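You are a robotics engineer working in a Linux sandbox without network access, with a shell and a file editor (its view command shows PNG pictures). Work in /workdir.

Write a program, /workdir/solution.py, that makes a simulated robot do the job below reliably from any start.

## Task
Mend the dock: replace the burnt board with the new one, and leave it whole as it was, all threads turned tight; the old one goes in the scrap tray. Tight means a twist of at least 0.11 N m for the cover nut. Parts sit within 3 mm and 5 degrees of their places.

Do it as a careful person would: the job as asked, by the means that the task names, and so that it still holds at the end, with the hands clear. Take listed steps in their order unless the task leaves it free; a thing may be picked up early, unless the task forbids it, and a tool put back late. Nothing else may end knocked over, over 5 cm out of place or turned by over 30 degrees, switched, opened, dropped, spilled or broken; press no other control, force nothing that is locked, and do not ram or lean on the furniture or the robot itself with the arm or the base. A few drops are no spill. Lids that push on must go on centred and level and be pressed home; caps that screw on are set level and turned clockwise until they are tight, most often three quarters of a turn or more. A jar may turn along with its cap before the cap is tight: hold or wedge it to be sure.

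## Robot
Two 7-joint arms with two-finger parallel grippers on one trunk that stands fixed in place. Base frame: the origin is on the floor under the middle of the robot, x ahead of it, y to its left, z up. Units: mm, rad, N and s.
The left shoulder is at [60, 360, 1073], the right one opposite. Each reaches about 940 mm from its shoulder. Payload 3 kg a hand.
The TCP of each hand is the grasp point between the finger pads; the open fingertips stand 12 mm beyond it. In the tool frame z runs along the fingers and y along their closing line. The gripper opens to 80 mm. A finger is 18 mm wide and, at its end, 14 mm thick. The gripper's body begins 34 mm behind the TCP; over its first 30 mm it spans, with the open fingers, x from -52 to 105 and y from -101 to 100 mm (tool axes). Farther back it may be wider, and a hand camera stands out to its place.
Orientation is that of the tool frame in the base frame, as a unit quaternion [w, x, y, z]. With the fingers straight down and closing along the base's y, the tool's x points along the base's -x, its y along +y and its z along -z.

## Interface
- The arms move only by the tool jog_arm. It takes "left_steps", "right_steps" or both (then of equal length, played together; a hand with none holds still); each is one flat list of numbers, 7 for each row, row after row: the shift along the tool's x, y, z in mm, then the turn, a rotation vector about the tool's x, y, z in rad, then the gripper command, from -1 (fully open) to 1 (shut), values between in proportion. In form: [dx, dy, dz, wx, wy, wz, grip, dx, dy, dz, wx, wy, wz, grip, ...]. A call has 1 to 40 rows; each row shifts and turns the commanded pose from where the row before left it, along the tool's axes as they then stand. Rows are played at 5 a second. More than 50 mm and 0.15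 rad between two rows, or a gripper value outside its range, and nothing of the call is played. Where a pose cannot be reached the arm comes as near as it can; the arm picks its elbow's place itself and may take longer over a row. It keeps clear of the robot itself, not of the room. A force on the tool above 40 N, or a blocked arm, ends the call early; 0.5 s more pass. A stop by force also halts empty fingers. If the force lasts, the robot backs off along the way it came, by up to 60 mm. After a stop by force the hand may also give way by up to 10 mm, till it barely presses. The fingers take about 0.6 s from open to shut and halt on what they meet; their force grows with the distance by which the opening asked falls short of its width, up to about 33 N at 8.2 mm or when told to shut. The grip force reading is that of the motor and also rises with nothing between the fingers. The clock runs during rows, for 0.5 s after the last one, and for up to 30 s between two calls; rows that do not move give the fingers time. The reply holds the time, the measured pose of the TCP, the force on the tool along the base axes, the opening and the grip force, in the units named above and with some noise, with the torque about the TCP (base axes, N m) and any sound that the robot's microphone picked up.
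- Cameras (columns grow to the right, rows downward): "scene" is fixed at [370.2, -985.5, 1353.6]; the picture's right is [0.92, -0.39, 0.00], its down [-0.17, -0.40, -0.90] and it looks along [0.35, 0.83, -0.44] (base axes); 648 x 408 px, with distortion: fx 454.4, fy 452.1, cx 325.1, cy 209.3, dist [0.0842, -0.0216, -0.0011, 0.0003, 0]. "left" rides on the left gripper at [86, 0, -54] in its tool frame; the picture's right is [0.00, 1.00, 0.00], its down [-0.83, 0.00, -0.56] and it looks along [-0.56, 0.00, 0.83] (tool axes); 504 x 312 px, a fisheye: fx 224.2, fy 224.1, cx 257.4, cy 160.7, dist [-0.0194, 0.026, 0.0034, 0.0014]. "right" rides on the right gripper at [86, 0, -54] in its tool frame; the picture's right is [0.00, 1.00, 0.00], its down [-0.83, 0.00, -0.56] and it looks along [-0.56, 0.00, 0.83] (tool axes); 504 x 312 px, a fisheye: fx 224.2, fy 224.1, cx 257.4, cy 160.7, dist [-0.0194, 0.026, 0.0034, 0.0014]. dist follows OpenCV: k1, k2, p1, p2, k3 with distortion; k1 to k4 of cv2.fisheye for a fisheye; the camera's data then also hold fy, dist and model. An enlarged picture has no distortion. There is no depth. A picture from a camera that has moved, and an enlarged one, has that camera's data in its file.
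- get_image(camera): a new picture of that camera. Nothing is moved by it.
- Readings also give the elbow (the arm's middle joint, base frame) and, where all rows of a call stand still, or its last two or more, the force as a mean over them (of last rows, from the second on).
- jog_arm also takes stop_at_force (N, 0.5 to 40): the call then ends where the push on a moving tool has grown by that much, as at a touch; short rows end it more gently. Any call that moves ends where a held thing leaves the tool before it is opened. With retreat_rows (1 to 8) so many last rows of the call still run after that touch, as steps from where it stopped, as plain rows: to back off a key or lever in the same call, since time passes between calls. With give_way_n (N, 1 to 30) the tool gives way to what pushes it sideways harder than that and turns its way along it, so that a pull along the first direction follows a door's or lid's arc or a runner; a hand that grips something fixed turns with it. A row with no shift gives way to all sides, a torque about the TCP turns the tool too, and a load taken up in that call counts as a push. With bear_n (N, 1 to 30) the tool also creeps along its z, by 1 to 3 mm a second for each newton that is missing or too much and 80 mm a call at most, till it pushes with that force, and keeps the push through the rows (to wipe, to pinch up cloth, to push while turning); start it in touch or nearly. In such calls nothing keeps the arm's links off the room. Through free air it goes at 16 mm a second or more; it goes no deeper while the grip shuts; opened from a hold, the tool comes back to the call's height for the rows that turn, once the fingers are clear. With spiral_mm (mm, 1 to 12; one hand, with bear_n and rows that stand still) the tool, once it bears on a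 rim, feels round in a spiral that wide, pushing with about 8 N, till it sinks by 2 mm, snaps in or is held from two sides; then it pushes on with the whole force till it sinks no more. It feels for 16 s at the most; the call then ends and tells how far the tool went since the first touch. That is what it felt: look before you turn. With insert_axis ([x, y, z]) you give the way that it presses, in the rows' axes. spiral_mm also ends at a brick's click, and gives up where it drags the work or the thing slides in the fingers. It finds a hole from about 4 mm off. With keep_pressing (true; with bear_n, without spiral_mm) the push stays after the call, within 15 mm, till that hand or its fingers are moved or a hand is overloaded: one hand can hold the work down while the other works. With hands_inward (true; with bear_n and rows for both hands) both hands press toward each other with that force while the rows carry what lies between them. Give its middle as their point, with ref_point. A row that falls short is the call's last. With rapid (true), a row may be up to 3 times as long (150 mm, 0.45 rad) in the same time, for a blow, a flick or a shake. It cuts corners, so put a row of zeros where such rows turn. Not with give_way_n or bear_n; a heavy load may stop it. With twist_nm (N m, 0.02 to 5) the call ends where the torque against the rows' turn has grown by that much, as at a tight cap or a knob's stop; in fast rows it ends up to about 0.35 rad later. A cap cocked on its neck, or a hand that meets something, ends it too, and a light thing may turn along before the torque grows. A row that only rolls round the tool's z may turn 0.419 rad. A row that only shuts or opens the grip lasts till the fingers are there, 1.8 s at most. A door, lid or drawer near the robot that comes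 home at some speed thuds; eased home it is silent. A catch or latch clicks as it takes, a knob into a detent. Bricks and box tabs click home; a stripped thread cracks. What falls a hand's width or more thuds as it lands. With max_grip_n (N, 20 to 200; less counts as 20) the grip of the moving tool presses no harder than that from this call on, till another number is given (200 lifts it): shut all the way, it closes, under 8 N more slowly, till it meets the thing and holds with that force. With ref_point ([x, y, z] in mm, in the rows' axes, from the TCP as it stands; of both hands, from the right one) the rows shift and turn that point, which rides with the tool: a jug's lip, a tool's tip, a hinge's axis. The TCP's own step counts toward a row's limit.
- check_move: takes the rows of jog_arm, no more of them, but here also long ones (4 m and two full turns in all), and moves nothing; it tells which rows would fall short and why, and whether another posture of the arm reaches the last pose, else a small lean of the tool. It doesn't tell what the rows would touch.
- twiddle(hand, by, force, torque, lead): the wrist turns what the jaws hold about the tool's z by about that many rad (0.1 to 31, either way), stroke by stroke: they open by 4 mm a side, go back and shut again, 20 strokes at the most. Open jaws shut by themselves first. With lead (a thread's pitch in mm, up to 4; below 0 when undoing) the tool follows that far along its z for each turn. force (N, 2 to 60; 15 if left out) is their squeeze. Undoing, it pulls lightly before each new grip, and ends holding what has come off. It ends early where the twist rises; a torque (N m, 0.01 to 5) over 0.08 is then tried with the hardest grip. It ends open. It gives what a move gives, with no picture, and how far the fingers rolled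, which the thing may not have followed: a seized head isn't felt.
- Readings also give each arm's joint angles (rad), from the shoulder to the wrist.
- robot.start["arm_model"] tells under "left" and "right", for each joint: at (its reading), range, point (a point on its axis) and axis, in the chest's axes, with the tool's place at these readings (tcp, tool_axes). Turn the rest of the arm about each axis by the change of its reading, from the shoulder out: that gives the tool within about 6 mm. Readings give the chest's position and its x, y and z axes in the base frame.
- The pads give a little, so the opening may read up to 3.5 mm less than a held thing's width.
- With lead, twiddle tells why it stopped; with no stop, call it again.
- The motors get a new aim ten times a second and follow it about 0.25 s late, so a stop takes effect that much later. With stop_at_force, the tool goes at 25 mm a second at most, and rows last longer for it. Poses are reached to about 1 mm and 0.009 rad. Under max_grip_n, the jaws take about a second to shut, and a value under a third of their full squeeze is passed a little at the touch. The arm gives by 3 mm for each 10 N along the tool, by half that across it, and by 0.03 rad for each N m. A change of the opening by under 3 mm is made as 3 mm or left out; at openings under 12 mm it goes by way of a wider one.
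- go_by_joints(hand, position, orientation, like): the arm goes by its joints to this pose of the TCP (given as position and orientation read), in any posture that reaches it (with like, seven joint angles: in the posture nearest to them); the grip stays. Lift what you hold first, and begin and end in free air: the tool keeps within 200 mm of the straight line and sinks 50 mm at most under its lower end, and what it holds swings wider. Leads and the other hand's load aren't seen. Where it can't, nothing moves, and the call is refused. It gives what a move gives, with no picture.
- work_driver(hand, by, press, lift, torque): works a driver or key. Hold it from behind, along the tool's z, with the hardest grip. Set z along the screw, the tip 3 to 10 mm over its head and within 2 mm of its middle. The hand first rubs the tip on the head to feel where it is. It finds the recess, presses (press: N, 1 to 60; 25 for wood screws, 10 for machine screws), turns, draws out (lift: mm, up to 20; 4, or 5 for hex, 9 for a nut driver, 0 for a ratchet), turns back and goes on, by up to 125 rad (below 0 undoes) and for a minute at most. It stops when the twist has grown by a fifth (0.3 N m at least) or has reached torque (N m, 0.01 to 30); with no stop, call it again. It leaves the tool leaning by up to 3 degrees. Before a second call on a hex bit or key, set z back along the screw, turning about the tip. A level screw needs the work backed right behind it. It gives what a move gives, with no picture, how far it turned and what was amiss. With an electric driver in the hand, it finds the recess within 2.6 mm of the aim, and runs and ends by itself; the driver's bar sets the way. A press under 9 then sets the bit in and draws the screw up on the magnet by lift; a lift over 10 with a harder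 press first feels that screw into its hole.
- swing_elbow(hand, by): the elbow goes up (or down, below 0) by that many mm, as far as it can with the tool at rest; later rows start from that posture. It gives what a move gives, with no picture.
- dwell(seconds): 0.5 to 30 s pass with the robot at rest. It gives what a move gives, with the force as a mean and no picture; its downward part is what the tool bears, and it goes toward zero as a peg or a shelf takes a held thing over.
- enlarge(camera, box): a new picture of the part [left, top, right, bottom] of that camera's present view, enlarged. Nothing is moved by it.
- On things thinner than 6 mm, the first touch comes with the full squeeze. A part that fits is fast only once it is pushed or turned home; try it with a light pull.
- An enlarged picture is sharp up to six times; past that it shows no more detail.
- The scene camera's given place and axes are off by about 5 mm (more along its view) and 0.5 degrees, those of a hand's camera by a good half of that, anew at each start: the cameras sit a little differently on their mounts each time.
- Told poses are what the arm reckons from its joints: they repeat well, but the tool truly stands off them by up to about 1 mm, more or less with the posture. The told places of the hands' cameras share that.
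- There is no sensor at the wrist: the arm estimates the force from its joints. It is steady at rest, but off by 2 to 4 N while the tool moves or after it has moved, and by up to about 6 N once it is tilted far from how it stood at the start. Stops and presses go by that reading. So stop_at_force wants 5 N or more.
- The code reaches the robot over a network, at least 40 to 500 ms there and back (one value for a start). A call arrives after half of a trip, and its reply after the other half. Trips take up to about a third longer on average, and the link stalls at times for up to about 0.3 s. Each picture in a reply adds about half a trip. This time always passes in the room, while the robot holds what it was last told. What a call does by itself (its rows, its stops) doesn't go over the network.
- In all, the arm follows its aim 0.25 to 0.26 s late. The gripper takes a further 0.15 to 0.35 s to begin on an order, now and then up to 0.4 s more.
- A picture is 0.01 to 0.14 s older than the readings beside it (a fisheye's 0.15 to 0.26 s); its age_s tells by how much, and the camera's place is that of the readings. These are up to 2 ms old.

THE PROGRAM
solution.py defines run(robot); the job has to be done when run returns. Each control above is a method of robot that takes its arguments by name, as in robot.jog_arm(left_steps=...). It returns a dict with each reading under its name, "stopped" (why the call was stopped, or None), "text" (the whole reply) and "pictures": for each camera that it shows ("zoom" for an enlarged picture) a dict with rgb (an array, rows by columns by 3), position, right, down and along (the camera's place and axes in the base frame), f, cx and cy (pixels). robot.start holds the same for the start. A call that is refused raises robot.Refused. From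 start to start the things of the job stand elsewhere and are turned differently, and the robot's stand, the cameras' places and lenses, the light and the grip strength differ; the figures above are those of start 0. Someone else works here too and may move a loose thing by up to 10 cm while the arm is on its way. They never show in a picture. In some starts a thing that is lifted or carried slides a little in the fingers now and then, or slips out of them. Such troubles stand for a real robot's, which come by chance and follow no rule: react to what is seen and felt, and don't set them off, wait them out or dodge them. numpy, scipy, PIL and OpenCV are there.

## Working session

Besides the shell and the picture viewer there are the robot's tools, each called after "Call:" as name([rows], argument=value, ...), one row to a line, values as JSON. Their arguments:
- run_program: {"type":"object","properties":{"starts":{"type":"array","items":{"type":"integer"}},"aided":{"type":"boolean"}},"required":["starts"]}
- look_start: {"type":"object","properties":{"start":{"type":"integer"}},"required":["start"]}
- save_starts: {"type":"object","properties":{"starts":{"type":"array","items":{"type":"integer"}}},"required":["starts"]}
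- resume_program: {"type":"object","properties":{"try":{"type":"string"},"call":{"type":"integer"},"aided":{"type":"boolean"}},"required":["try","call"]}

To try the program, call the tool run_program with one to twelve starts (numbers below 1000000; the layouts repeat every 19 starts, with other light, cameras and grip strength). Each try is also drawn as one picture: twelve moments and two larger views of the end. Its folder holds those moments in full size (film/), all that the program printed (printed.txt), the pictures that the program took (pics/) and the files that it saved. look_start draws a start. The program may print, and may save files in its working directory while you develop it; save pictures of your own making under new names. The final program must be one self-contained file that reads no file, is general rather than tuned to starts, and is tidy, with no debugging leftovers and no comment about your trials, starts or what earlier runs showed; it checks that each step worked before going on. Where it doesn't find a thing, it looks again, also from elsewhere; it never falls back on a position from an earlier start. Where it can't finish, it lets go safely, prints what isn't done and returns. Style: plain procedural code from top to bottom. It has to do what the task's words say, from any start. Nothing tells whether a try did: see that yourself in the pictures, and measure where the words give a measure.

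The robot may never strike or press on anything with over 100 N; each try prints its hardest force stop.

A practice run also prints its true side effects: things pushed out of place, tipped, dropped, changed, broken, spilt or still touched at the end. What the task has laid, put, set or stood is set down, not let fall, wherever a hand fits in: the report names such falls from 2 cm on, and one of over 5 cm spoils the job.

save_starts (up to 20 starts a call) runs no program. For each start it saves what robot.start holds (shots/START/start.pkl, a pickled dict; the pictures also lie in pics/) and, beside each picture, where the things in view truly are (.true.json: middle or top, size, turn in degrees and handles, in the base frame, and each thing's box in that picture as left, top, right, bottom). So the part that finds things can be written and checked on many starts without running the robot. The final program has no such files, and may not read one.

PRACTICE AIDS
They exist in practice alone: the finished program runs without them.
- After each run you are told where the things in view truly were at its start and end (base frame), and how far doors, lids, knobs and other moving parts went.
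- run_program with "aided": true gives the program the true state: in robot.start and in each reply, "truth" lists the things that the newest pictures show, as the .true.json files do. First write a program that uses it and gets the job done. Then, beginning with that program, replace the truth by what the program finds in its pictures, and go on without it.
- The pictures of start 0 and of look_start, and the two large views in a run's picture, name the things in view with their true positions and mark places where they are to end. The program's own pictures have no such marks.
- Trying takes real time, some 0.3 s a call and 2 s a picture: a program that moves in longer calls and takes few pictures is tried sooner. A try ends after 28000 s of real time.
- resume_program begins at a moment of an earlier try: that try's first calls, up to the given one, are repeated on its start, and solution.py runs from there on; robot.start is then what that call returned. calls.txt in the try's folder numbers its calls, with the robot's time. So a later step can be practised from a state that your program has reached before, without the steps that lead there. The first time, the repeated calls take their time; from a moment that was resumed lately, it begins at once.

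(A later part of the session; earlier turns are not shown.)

```bash
cd /workdir; ls; ls dev runs; cat dev/lib0.py; cat dev/mont.py
```

```text
dev
pics
runs
shots
solution.py
start0
dev:
e1.py
e2.py
e3.py
e4.py
e5.py
e6.py
e7.py
e8.py
e9.py
lib0.py
mont.py

runs:
002_start5
003_start1
004_start1
005_start1
006_start1
007_start1
008_start1
009_start1
010_start1
011_start10
011_start15
011_start3
011_start8
import numpy as np, cv2, time
from scipy.spatial.transform import Rotation as Rot
S={}
GRIP={'left':-1.0,'right':-1.0}
def note(r):
    for k,v in r.items():
        if k not in('pictures',): S[k]=v
    return r
def pose(h):
    q=S[h+'_orientation']
    return np.array(S[h+'_position'],float), Rot.from_quat([q[1],q[2],q[3],q[0]]).as_matrix()
def down(yaw=0.0,pitch=0.0):
    return Rot.from_euler('z',yaw,degrees=True).as_matrix()@np.diag([-1.,1,-1])@Rot.from_euler('y',pitch,degrees=True).as_matrix()
def gcmd(w): return float(np.clip(1-w/40.0,-1,1))
def rows_to(h,p,R,step=40,rstep=0.14,start=None):
    p0,R0=start or pose(h)
    p=np.array(p,float)
    w=Rot.from_matrix(R0.T@R).as_rotvec()
    n=max(1,int(np.ceil(max(np.linalg.norm(p-p0)/step,np.linalg.norm(w)/rstep))))
    rows=[];Rc=R0
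    for i in range(n):
        rows.append(list(Rc.T@((p-p0)/n))+list(w/n)+[GRIP[h]])
        Rc=Rc@Rot.from_rotvec(w/n).as_matrix()
    return rows
def jog(robot,h,rows,**kw):
    r=None
    for i in range(0,len(rows),40):
        r=note(robot.jog_arm(**{h+'_steps':[float(x) for row in rows[i:i+40] for x in row]},**kw))
        if r['stopped']: break
    return r
CMD={}
def move(robot,h,p,R,step=40,**kw):
    r=jog(robot,h,rows_to(h,p,R,step,start=CMD.get(h)),**kw)
    p1,R1=pose(h)
    CMD[h]=(np.array(p,float),R)
    if r['stopped'] or np.linalg.norm(p1-p)>2.5 or kw.get('bear_n'): CMD.pop(h); print({k:v for k,v in r.items() if k not in robot.start and 'joints allow' not in k})
    print('move',h,np.round(p,1),'err',np.round(p1-p,2),np.round(np.degrees(Rot.from_matrix(R1@R.T).as_rotvec()),2),'F',S[h+'_force'],'stop',r['stopped'],'t',S['clock'])
    return r
def grip(robot,h,w,**kw):
    GRIP[h]=gcmd(w)
    r=jog(robot,h,[[0]*6+[GRIP[h]]],**kw)
    print('grip',h,w,'->',S[h+'_width'],S[h+'_finger_force'],'F',S[h+'_force'],'t',S['clock'])
    return r
def project(c,P):
    P=np.atleast_2d(np.array(P,float))-c['position']
    X=np.stack([P@c['right'],P@c['down'],P@c['along']],-1)
    if c.get('model')=='fisheye':
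        r=np.hypot(X[:,0],X[:,1]);th=np.arctan2(r,X[:,2]);k=c['dist']
        td=th*(1+k[0]*th**2+k[1]*th**4+k[2]*th**6+k[3]*th**8)
        xy=X[:,:2]*(td/np.maximum(r,1e-9))[:,None]
    else: xy=X[:,:2]/X[:,2:]
    return xy*[c['f'],c.get('fy',c['f'])]+[c['cx'],c['cy']]
def camnow(robot,h):
    c=dict(robot.start['pictures'][h]) if 'CAM'+h not in S else dict(S['CAM'+h])
    p,R=pose(h)
    c['position']=p+R@[86,0,-54];c['right']=R@[0,1,0];c['down']=R@[-.8265,0,-.563];c['along']=R@[-.563,0,.8265]
    return c
def zoom(robot,h,P,rad):
    c=camnow(robot,h)
    uv=project(c,P)[0]; r=max(26,rad/np.linalg.norm(np.array(P)-c['position'])*c['f'])
    b=[uv[0]-r*1.6,uv[1]-r,uv[0]+r*1.6,uv[1]+r]
    b=[int(round(x)) for x in (max(b[0],0),max(b[1],0),min(b[2],504),min(b[3],312))]
    r=robot.enlarge(camera=h,box=b)
    z=r['pictures']['zoom']
    print('zoom',b,z['f'])
    return z
def thing(name,tr=None):
    return [t for t in (tr or S['truth']) if t['name']==name and 'centre' in t]
def short(r):
    return {k:v for k,v in r.items() if k not in('truth','text','pictures','chest position','chest axes') and not k.endswith('elbow') and not k.startswith('right_')}
def tr(*names):
    for t in S['truth']:
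        if any(n in t['name'] for n in names): print('   T',t)
import sys,cv2,numpy as np,glob
def mont(fs,out,cols=3,W=None):
    ims=[cv2.imread(f) for f in fs]
    h=max(i.shape[0] for i in ims);w=max(i.shape[1] for i in ims)
    rows=(len(ims)+cols-1)//cols
    M=np.zeros((rows*h,cols*w,3),np.uint8)
    for k,(i,f) in enumerate(zip(ims,fs)):
        y,x=k//cols*h,k%cols*w
        M[y:y+i.shape[0],x:x+i.shape[1]]=i
        cv2.putText(M,f.split('/')[-1][:-4],(x+3,y+14),0,0.45,(0,255,255),1)
    if W: M=cv2.resize(M,(W,int(M.shape[0]*W/M.shape[1])),interpolation=cv2.INTER_AREA)
    cv2.imwrite(out,M)
if __name__=='__main__':
    mont(sys.argv[3:],sys.argv[1],int(sys.argv[2]))
```

```bash
cd /workdir; cat dev/e9.py; for s in 3 8 10 15; do ls runs/011_start$s/pics | grep png | tr '\n' ' '; echo; done; cat shots/0/pics/000_scene.true.json | head -c 3500
```

```text
import pickle
def run(robot):
    note(robot.start)
    T=robot.start['truth']
    dk=thing('dock housing',T)[0]
    d=np.array(dk['centre'])*[1,1,0]; b=np.array(thing('new board',T)[0]['centre']); Z=np.array([0,0,1.])
    y0=dk['yaw']+90
    h='left' if np.hypot(d[0]-60,d[1]-360)<775 else 'right'
    o='right' if h=='left' else 'left'; sg=1 if h=='left' else -1
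    move(robot,o,[450,-sg*500,1200],down(0))
    move(robot,h,[d[0]-40,d[1],1080],down(0,15))
    robot.get_image(camera=h)
    for dy in(-170,0,170): zoom(robot,h,d+[0,dy,860],75)
    for yaw in (0,-90*sg,-170*sg):
        move(robot,h,d+950*Z,down(y0+yaw))
        robot.get_image(camera=h)
        zoom(robot,h,d+897*Z,55)
    move(robot,h,d+950*Z,down(y0-90*sg))
    n=d+Rot.from_euler('z',y0+90,degrees=True).apply([56*sg,0,0])
    if h=='right': n=d+Rot.from_euler('z',y0+90,degrees=True).apply([-56,0,0])
    grip(robot,h,30)
    move(robot,h,n+935*Z,down(y0-90*sg))
    zoom(robot,h,n+902*Z,15)
    move(robot,h,n+910.5*Z,down(y0-90*sg),stop_at_force=10)
    print(S['text'])
    k=int(dk['centre'][0])%4
    def show():
        note(robot.get_image(camera=h));tr('nut','housing')
    show()
    r=note(robot.twiddle(hand=h,by=-2.0,force=30,lead=-0.8));print(short(r));show()
    for tq in [0.06,0.12,0.2,0.3,0.45][:]:
        r=note(robot.twiddle(hand=h,by=4.0,force=30,lead=0.8,torque=tq));print(tq,{k:v for k,v in short(r).items() if k not in robot.start or k in('stopped','clock')});show()
000_left.png 000_right.png 000_scene.png 004_left.png 005_zoom.png 006_zoom.png 007_zoom.png 009_left.png 010_zoom.png 013_left.png 014_zoom.png 016_left.png 017_zoom.png 022_zoom.png 024_left.png 027_left.png 030_left.png 033_left.png 036_left.png 039_left.png 042_left.png 
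000_left.png 000_right.png 000_scene.png 004_left.png 005_zoom.png 006_zoom.png 007_zoom.png 009_left.png 010_zoom.png 013_left.png 014_zoom.png 016_left.png 017_zoom.png 022_zoom.png 024_left.png 027_left.png 030_left.png 033_left.png 036_left.png 039_left.png 042_left.png 
000_left.png 000_right.png 000_scene.png 003_left.png 005_zoom.png 006_zoom.png 007_zoom.png 009_left.png 010_zoom.png 013_left.png 014_zoom.png 016_left.png 017_zoom.png 022_zoom.png 024_left.png 027_left.png 030_left.png 033_left.png 036_left.png 039_left.png 042_left.png 
000_left.png 000_right.png 000_scene.png 004_right.png 005_zoom.png 006_zoom.png 007_zoom.png 009_right.png 010_zoom.png 013_right.png 014_zoom.png 016_right.png 017_zoom.png 022_zoom.png 025_right.png 028_right.png 031_right.png 034_right.png 037_right.png 040_right.png 043_right.png 
{"time_s": 0.0, "things": [{"name": "dock housing", "centre": [756.0, 119.0, 881.0], "size": [140.0, 100.0, 47.0], "yaw": -96.0, "tilt": 0, "foot_top_z": [858.0, 905.0], "box": [280, 172, 327, 201]}, {"name": "new board", "centre": [849.0, 306.0, 866.0], "size": [60.0, 42.0, 16.0], "yaw": 170.0, "tilt": 0, "foot_top_z": [858.0, 874.0], "box": [300, 158, 321, 167]}, {"name": "dock cover", "centre": [756.0, 119.0, 904.0], "size": [140.0, 100.0, 22.0], "yaw": -96.0, "tilt": 0, "foot_top_z": [893.0, 915.0], "box": [280, 166, 327, 190]}, {"name": "cover nut", "centre": [762.0, 175.0, 902.0], "size": [18.0, 18.0, 11.0], "yaw": -96.0, "tilt": 0, "foot_top_z": [897.0, 908.0], "box": [294, 166, 301, 171]}, {"name": "cover nut", "centre": [749.0, 64.0, 902.0], "size": [18.0, 18.0, 11.0], "yaw": -96.0, "tilt": 0, "foot_top_z": [897.0, 908.0], "box": [304, 179, 310, 185]}, {"name": "scrap tray", "top": [764.0, -65.0, 862.0], "size": [104.0, 90.0], "yaw": -91.0},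 {"name": "foam pad", "centre": [767.0, 263.0, 862.0], "size": [80.0, 30.0, 8.0], "yaw": -91.0, "tilt": 0, "foot_top_z": [858.0, 866.0], "box": [282, 166, 293, 170]}, {"name": "scrap tray", "centre": [764.0, -65.0, 870.0], "size": [115.0, 100.0, 24.0], "yaw": -91.0, "tilt": 0, "foot_top_z": [858.0, 882.0], "box": [305, 196, 359, 229]}, {"name": "repair mat", "centre": [765.0, 103.0, 854.0], "size": [480.0, 180.0, 8.0], "yaw": -91.0, "tilt": 0, "foot_top_z": [850.0, 858.0], "box": [255, 161, 362, 238]}, {"name": "dock leaflet", "centre": [783.0, -472.0, 983.0], "size": [420.0, 193.0, 265.0], "yaw": -88.0, "tilt": 0, "foot_top_z": [850.0, 1115.0], "box": [333, 129, 616, 424]}]}
```

```bash
cd /workdir; mkdir -p /tmp/m; for s in 3 8 10 15; do fs=$(ls runs/011_start$s/pics/*.png | sed -n '4,14p'); python3 dev/mont.py /tmp/m/s$s.png 4 $fs; done; python3 dev/mont.py /tmp/m/st0.png 3 start0/pics/000_scene.png start0/pics/000_left.png start0/pics/000_right.png
```

```text
(no output)
```

View /tmp/m/s3.png

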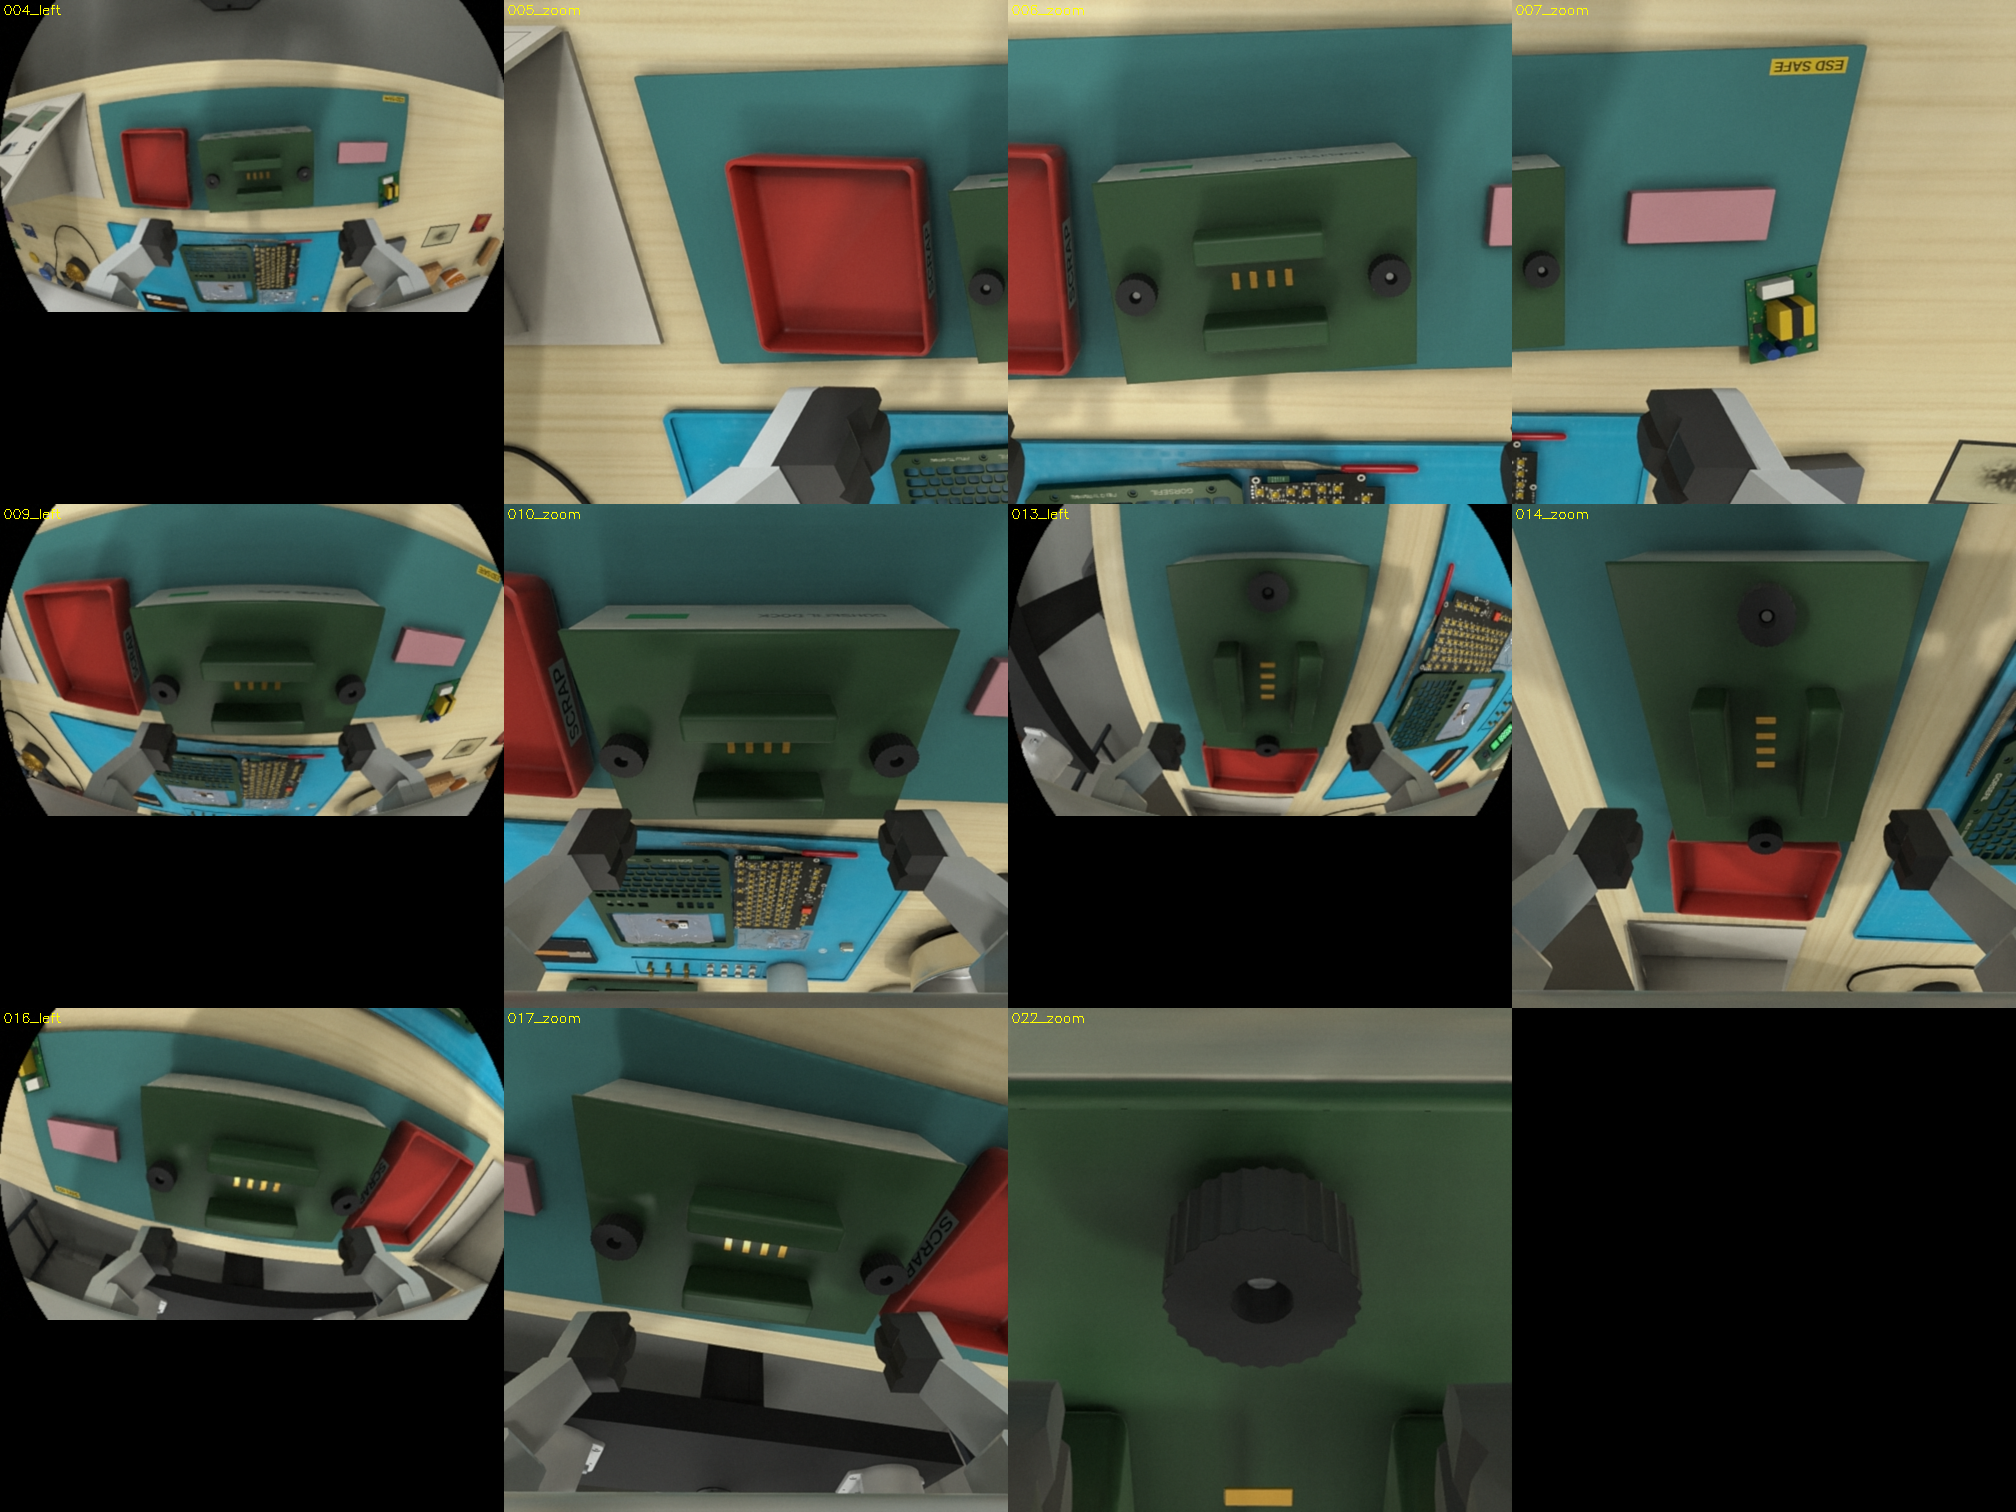

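View /tmp/m/s15.png

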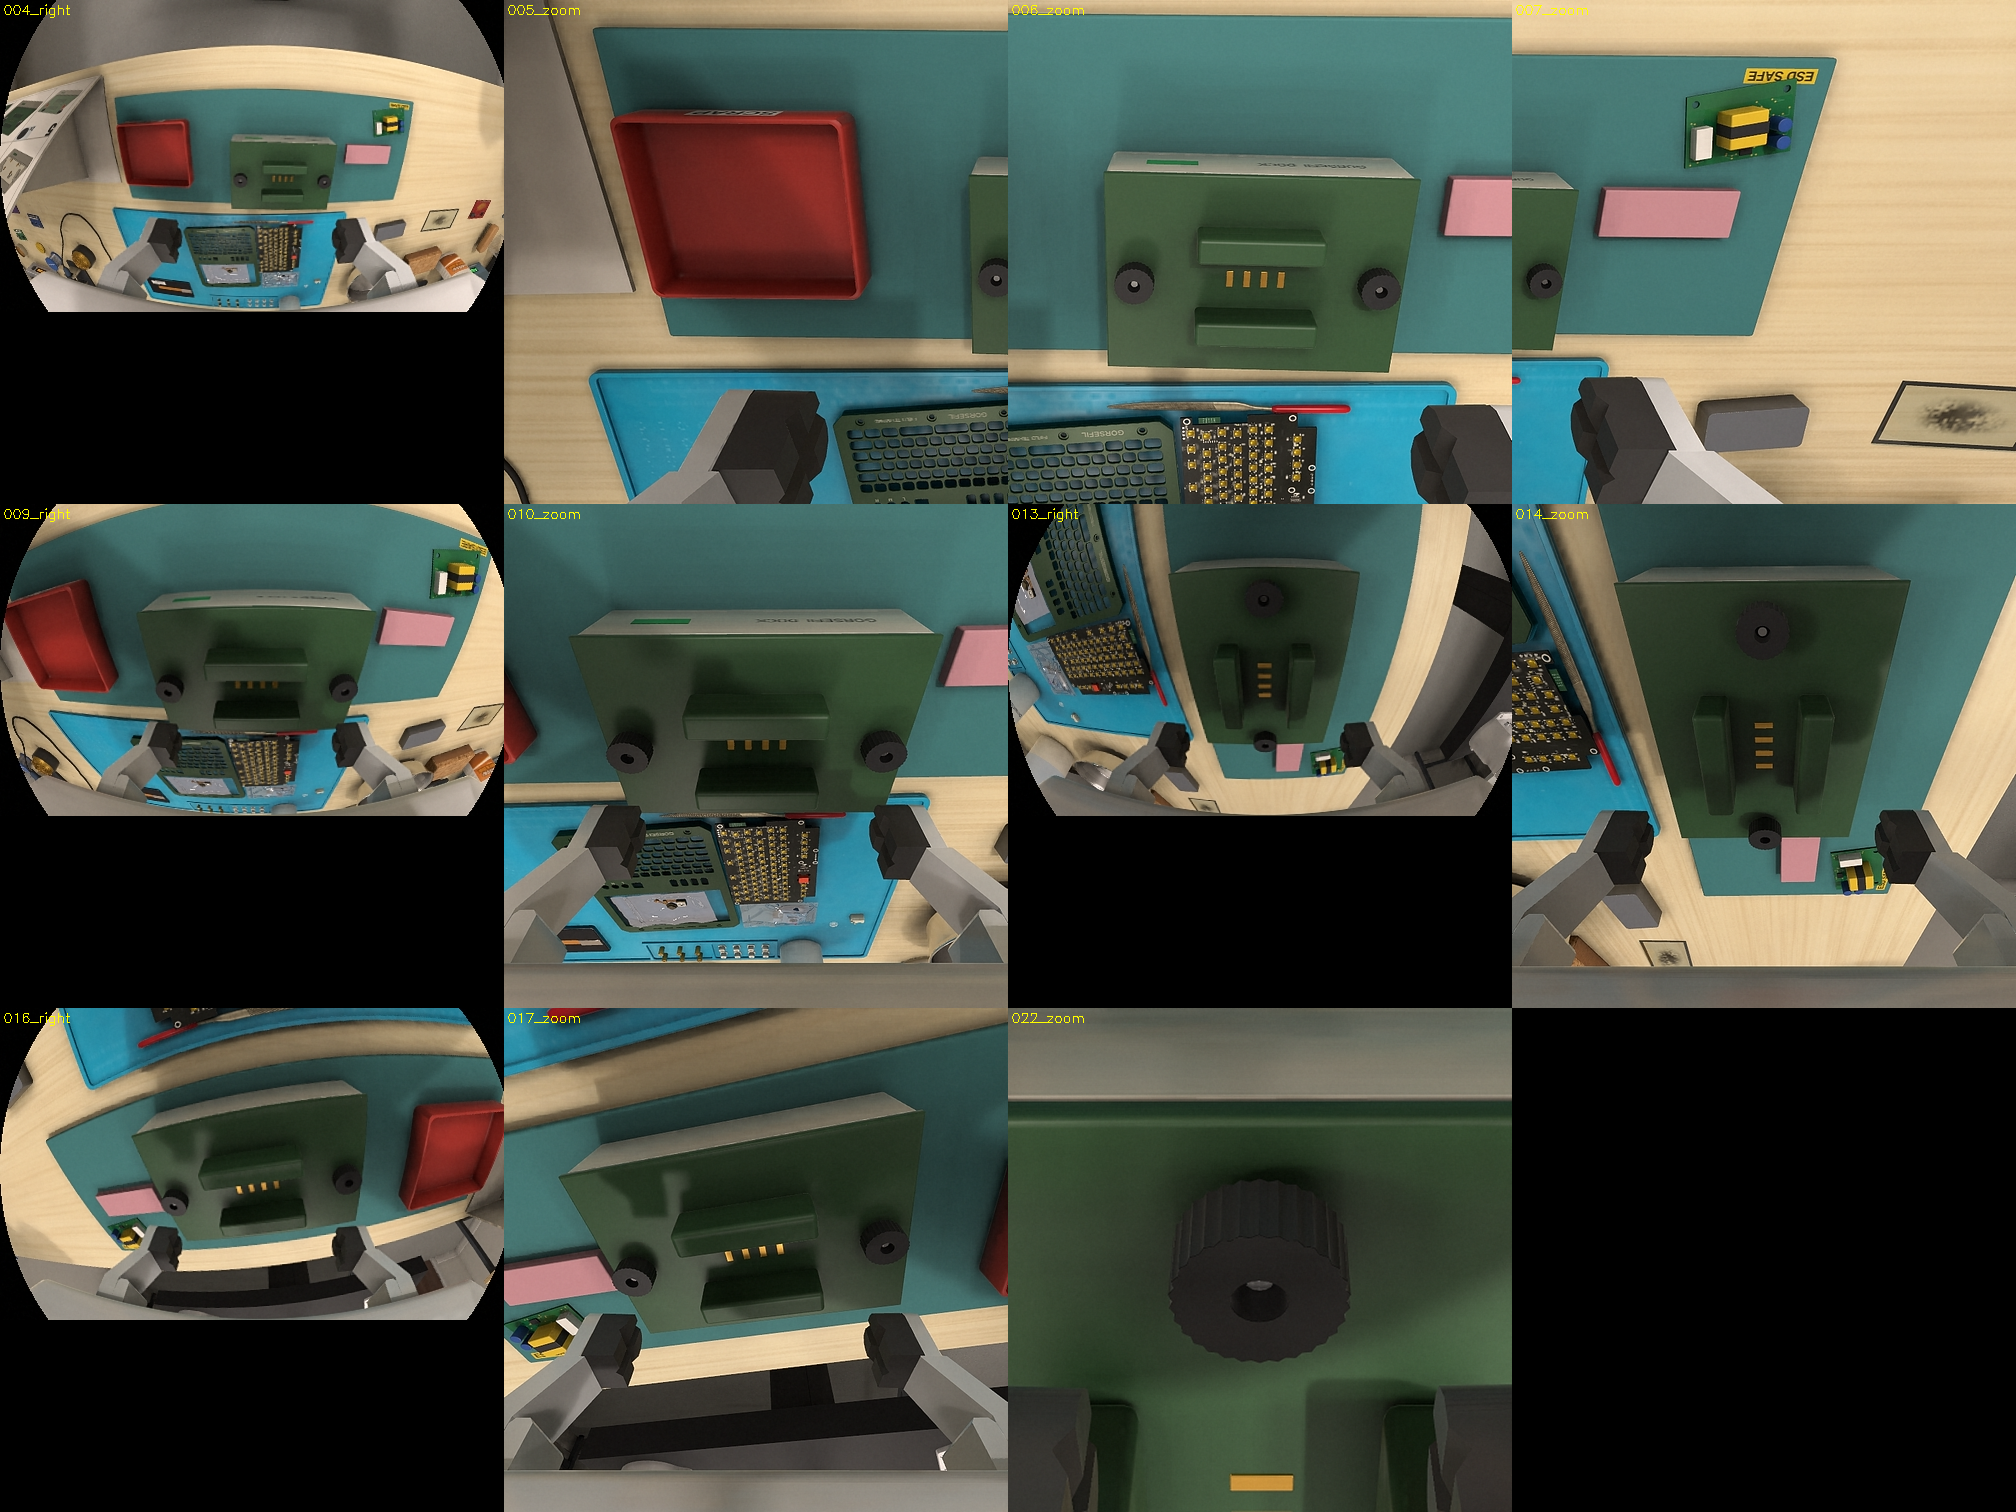

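```bash
cd /workdir; for r in 006 007 008 009 010; do echo $r; ls runs/${r}_start1/pics | grep png | tr '\n' ' '; echo; done; python3 dev/mont.py /tmp/m/a.png 4 $(ls runs/00[789]_start1/pics/*zoom.png | head -16); ls runs/00[789]_start1/pics/*zoom.png | wc -l; cat runs/010_start1/pics/$(ls runs/010_start1/pics | grep zoom.json | head -1)
```

```text
006
050_scene.png 053_zoom.png 064_scene.png 067_scene.png 070_scene.png 079_zoom.png 080_zoom.png 081_left.png 
007
083_left.png 085_zoom.png 088_zoom.png 091_left.png 094_zoom.png 100_left.png 102_zoom.png 104_zoom.png 106_zoom.png 107_left.png 
008
109_left.png 112_zoom.png 114_zoom.png 118_left.png 124_zoom.png 126_zoom.png 128_zoom.png 131_zoom.png 133_zoom.png 134_left.png 
009
136_left.png 179_zoom.png 182_zoom.png 185_zoom.png 186_left.png 192_zoom.png 195_zoom.png 196_zoom.png 197_zoom.png 199_zoom.png 200_zoom.png 201_zoom.png 204_zoom.png 205_zoom.png 206_zoom.png 208_zoom.png 209_zoom.png 210_zoom.png 211_left.png 
010
213_left.png 217_zoom.png 219_zoom.png 221_zoom.png 225_zoom.png 227_zoom.png 229_zoom.png 230_left.png 232_zoom.png 233_left.png 236_zoom.png 238_zoom.png 239_left.png 243_zoom.png 248_zoom.png 250_zoom.png 252_left.png 255_zoom.png 258_zoom.png 263_zoom.png 266_left.png 269_zoom.png 272_zoom.png 276_zoom.png 278_zoom.png 280_zoom.png 282_zoom.png 283_left.png 
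29
{"position": [669.4, 442.7, 983.7], "right": [0.9324, -0.3614, 0.0046], "down": [-0.3006, -0.7684, 0.565], "along": [-0.2006, -0.5281, -0.8251], "f": 724.3, "cx": 255.3, "cy": 226.1, "age_s": 0.179}
```

View /tmp/m/a.png

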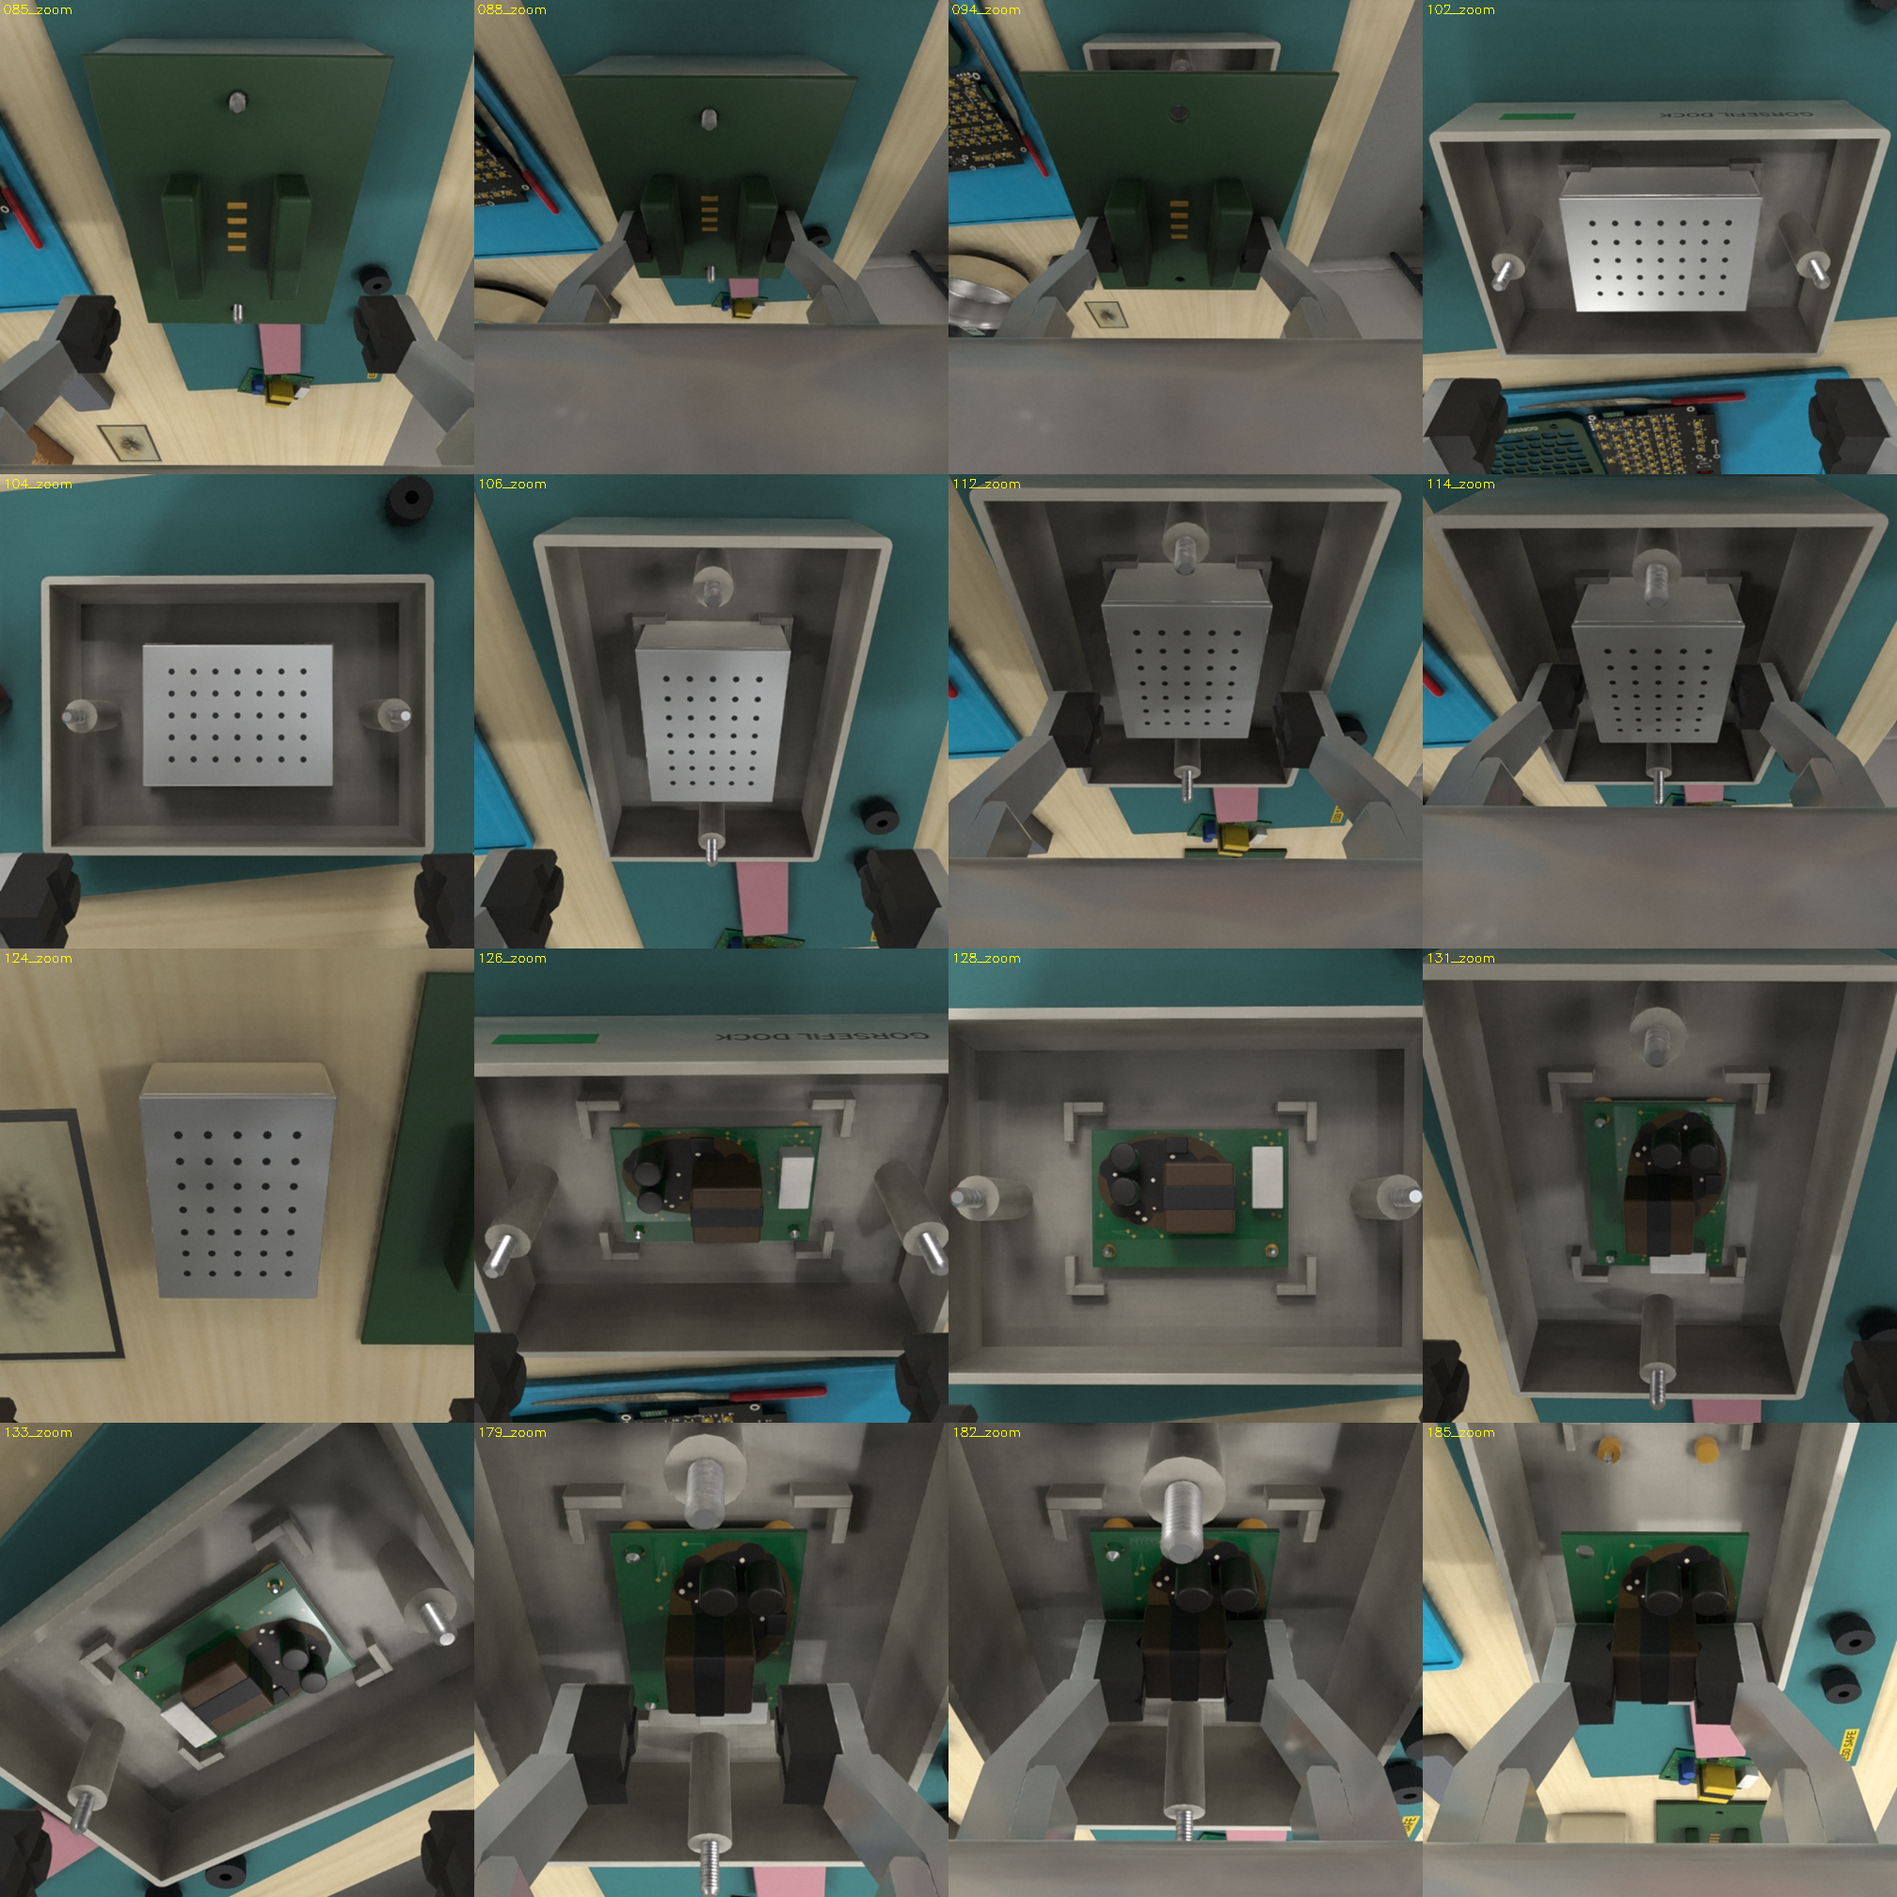

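```bash
cd /workdir; python3 dev/mont.py /tmp/m/a.png 4 $(ls runs/009_start1/pics/{192,195,199,204,208}_zoom.png runs/010_start1/pics/{217,219,221,225,227,229,232,236,238,243,248}_zoom.png); python3 dev/mont.py /tmp/m/b.png 4 $(ls runs/010_start1/pics/{250,255,258,263,269,272,276,278,280,282}_zoom.png runs/006_start1/pics/{053,079}_zoom.png)
```

```text
(no output)
```

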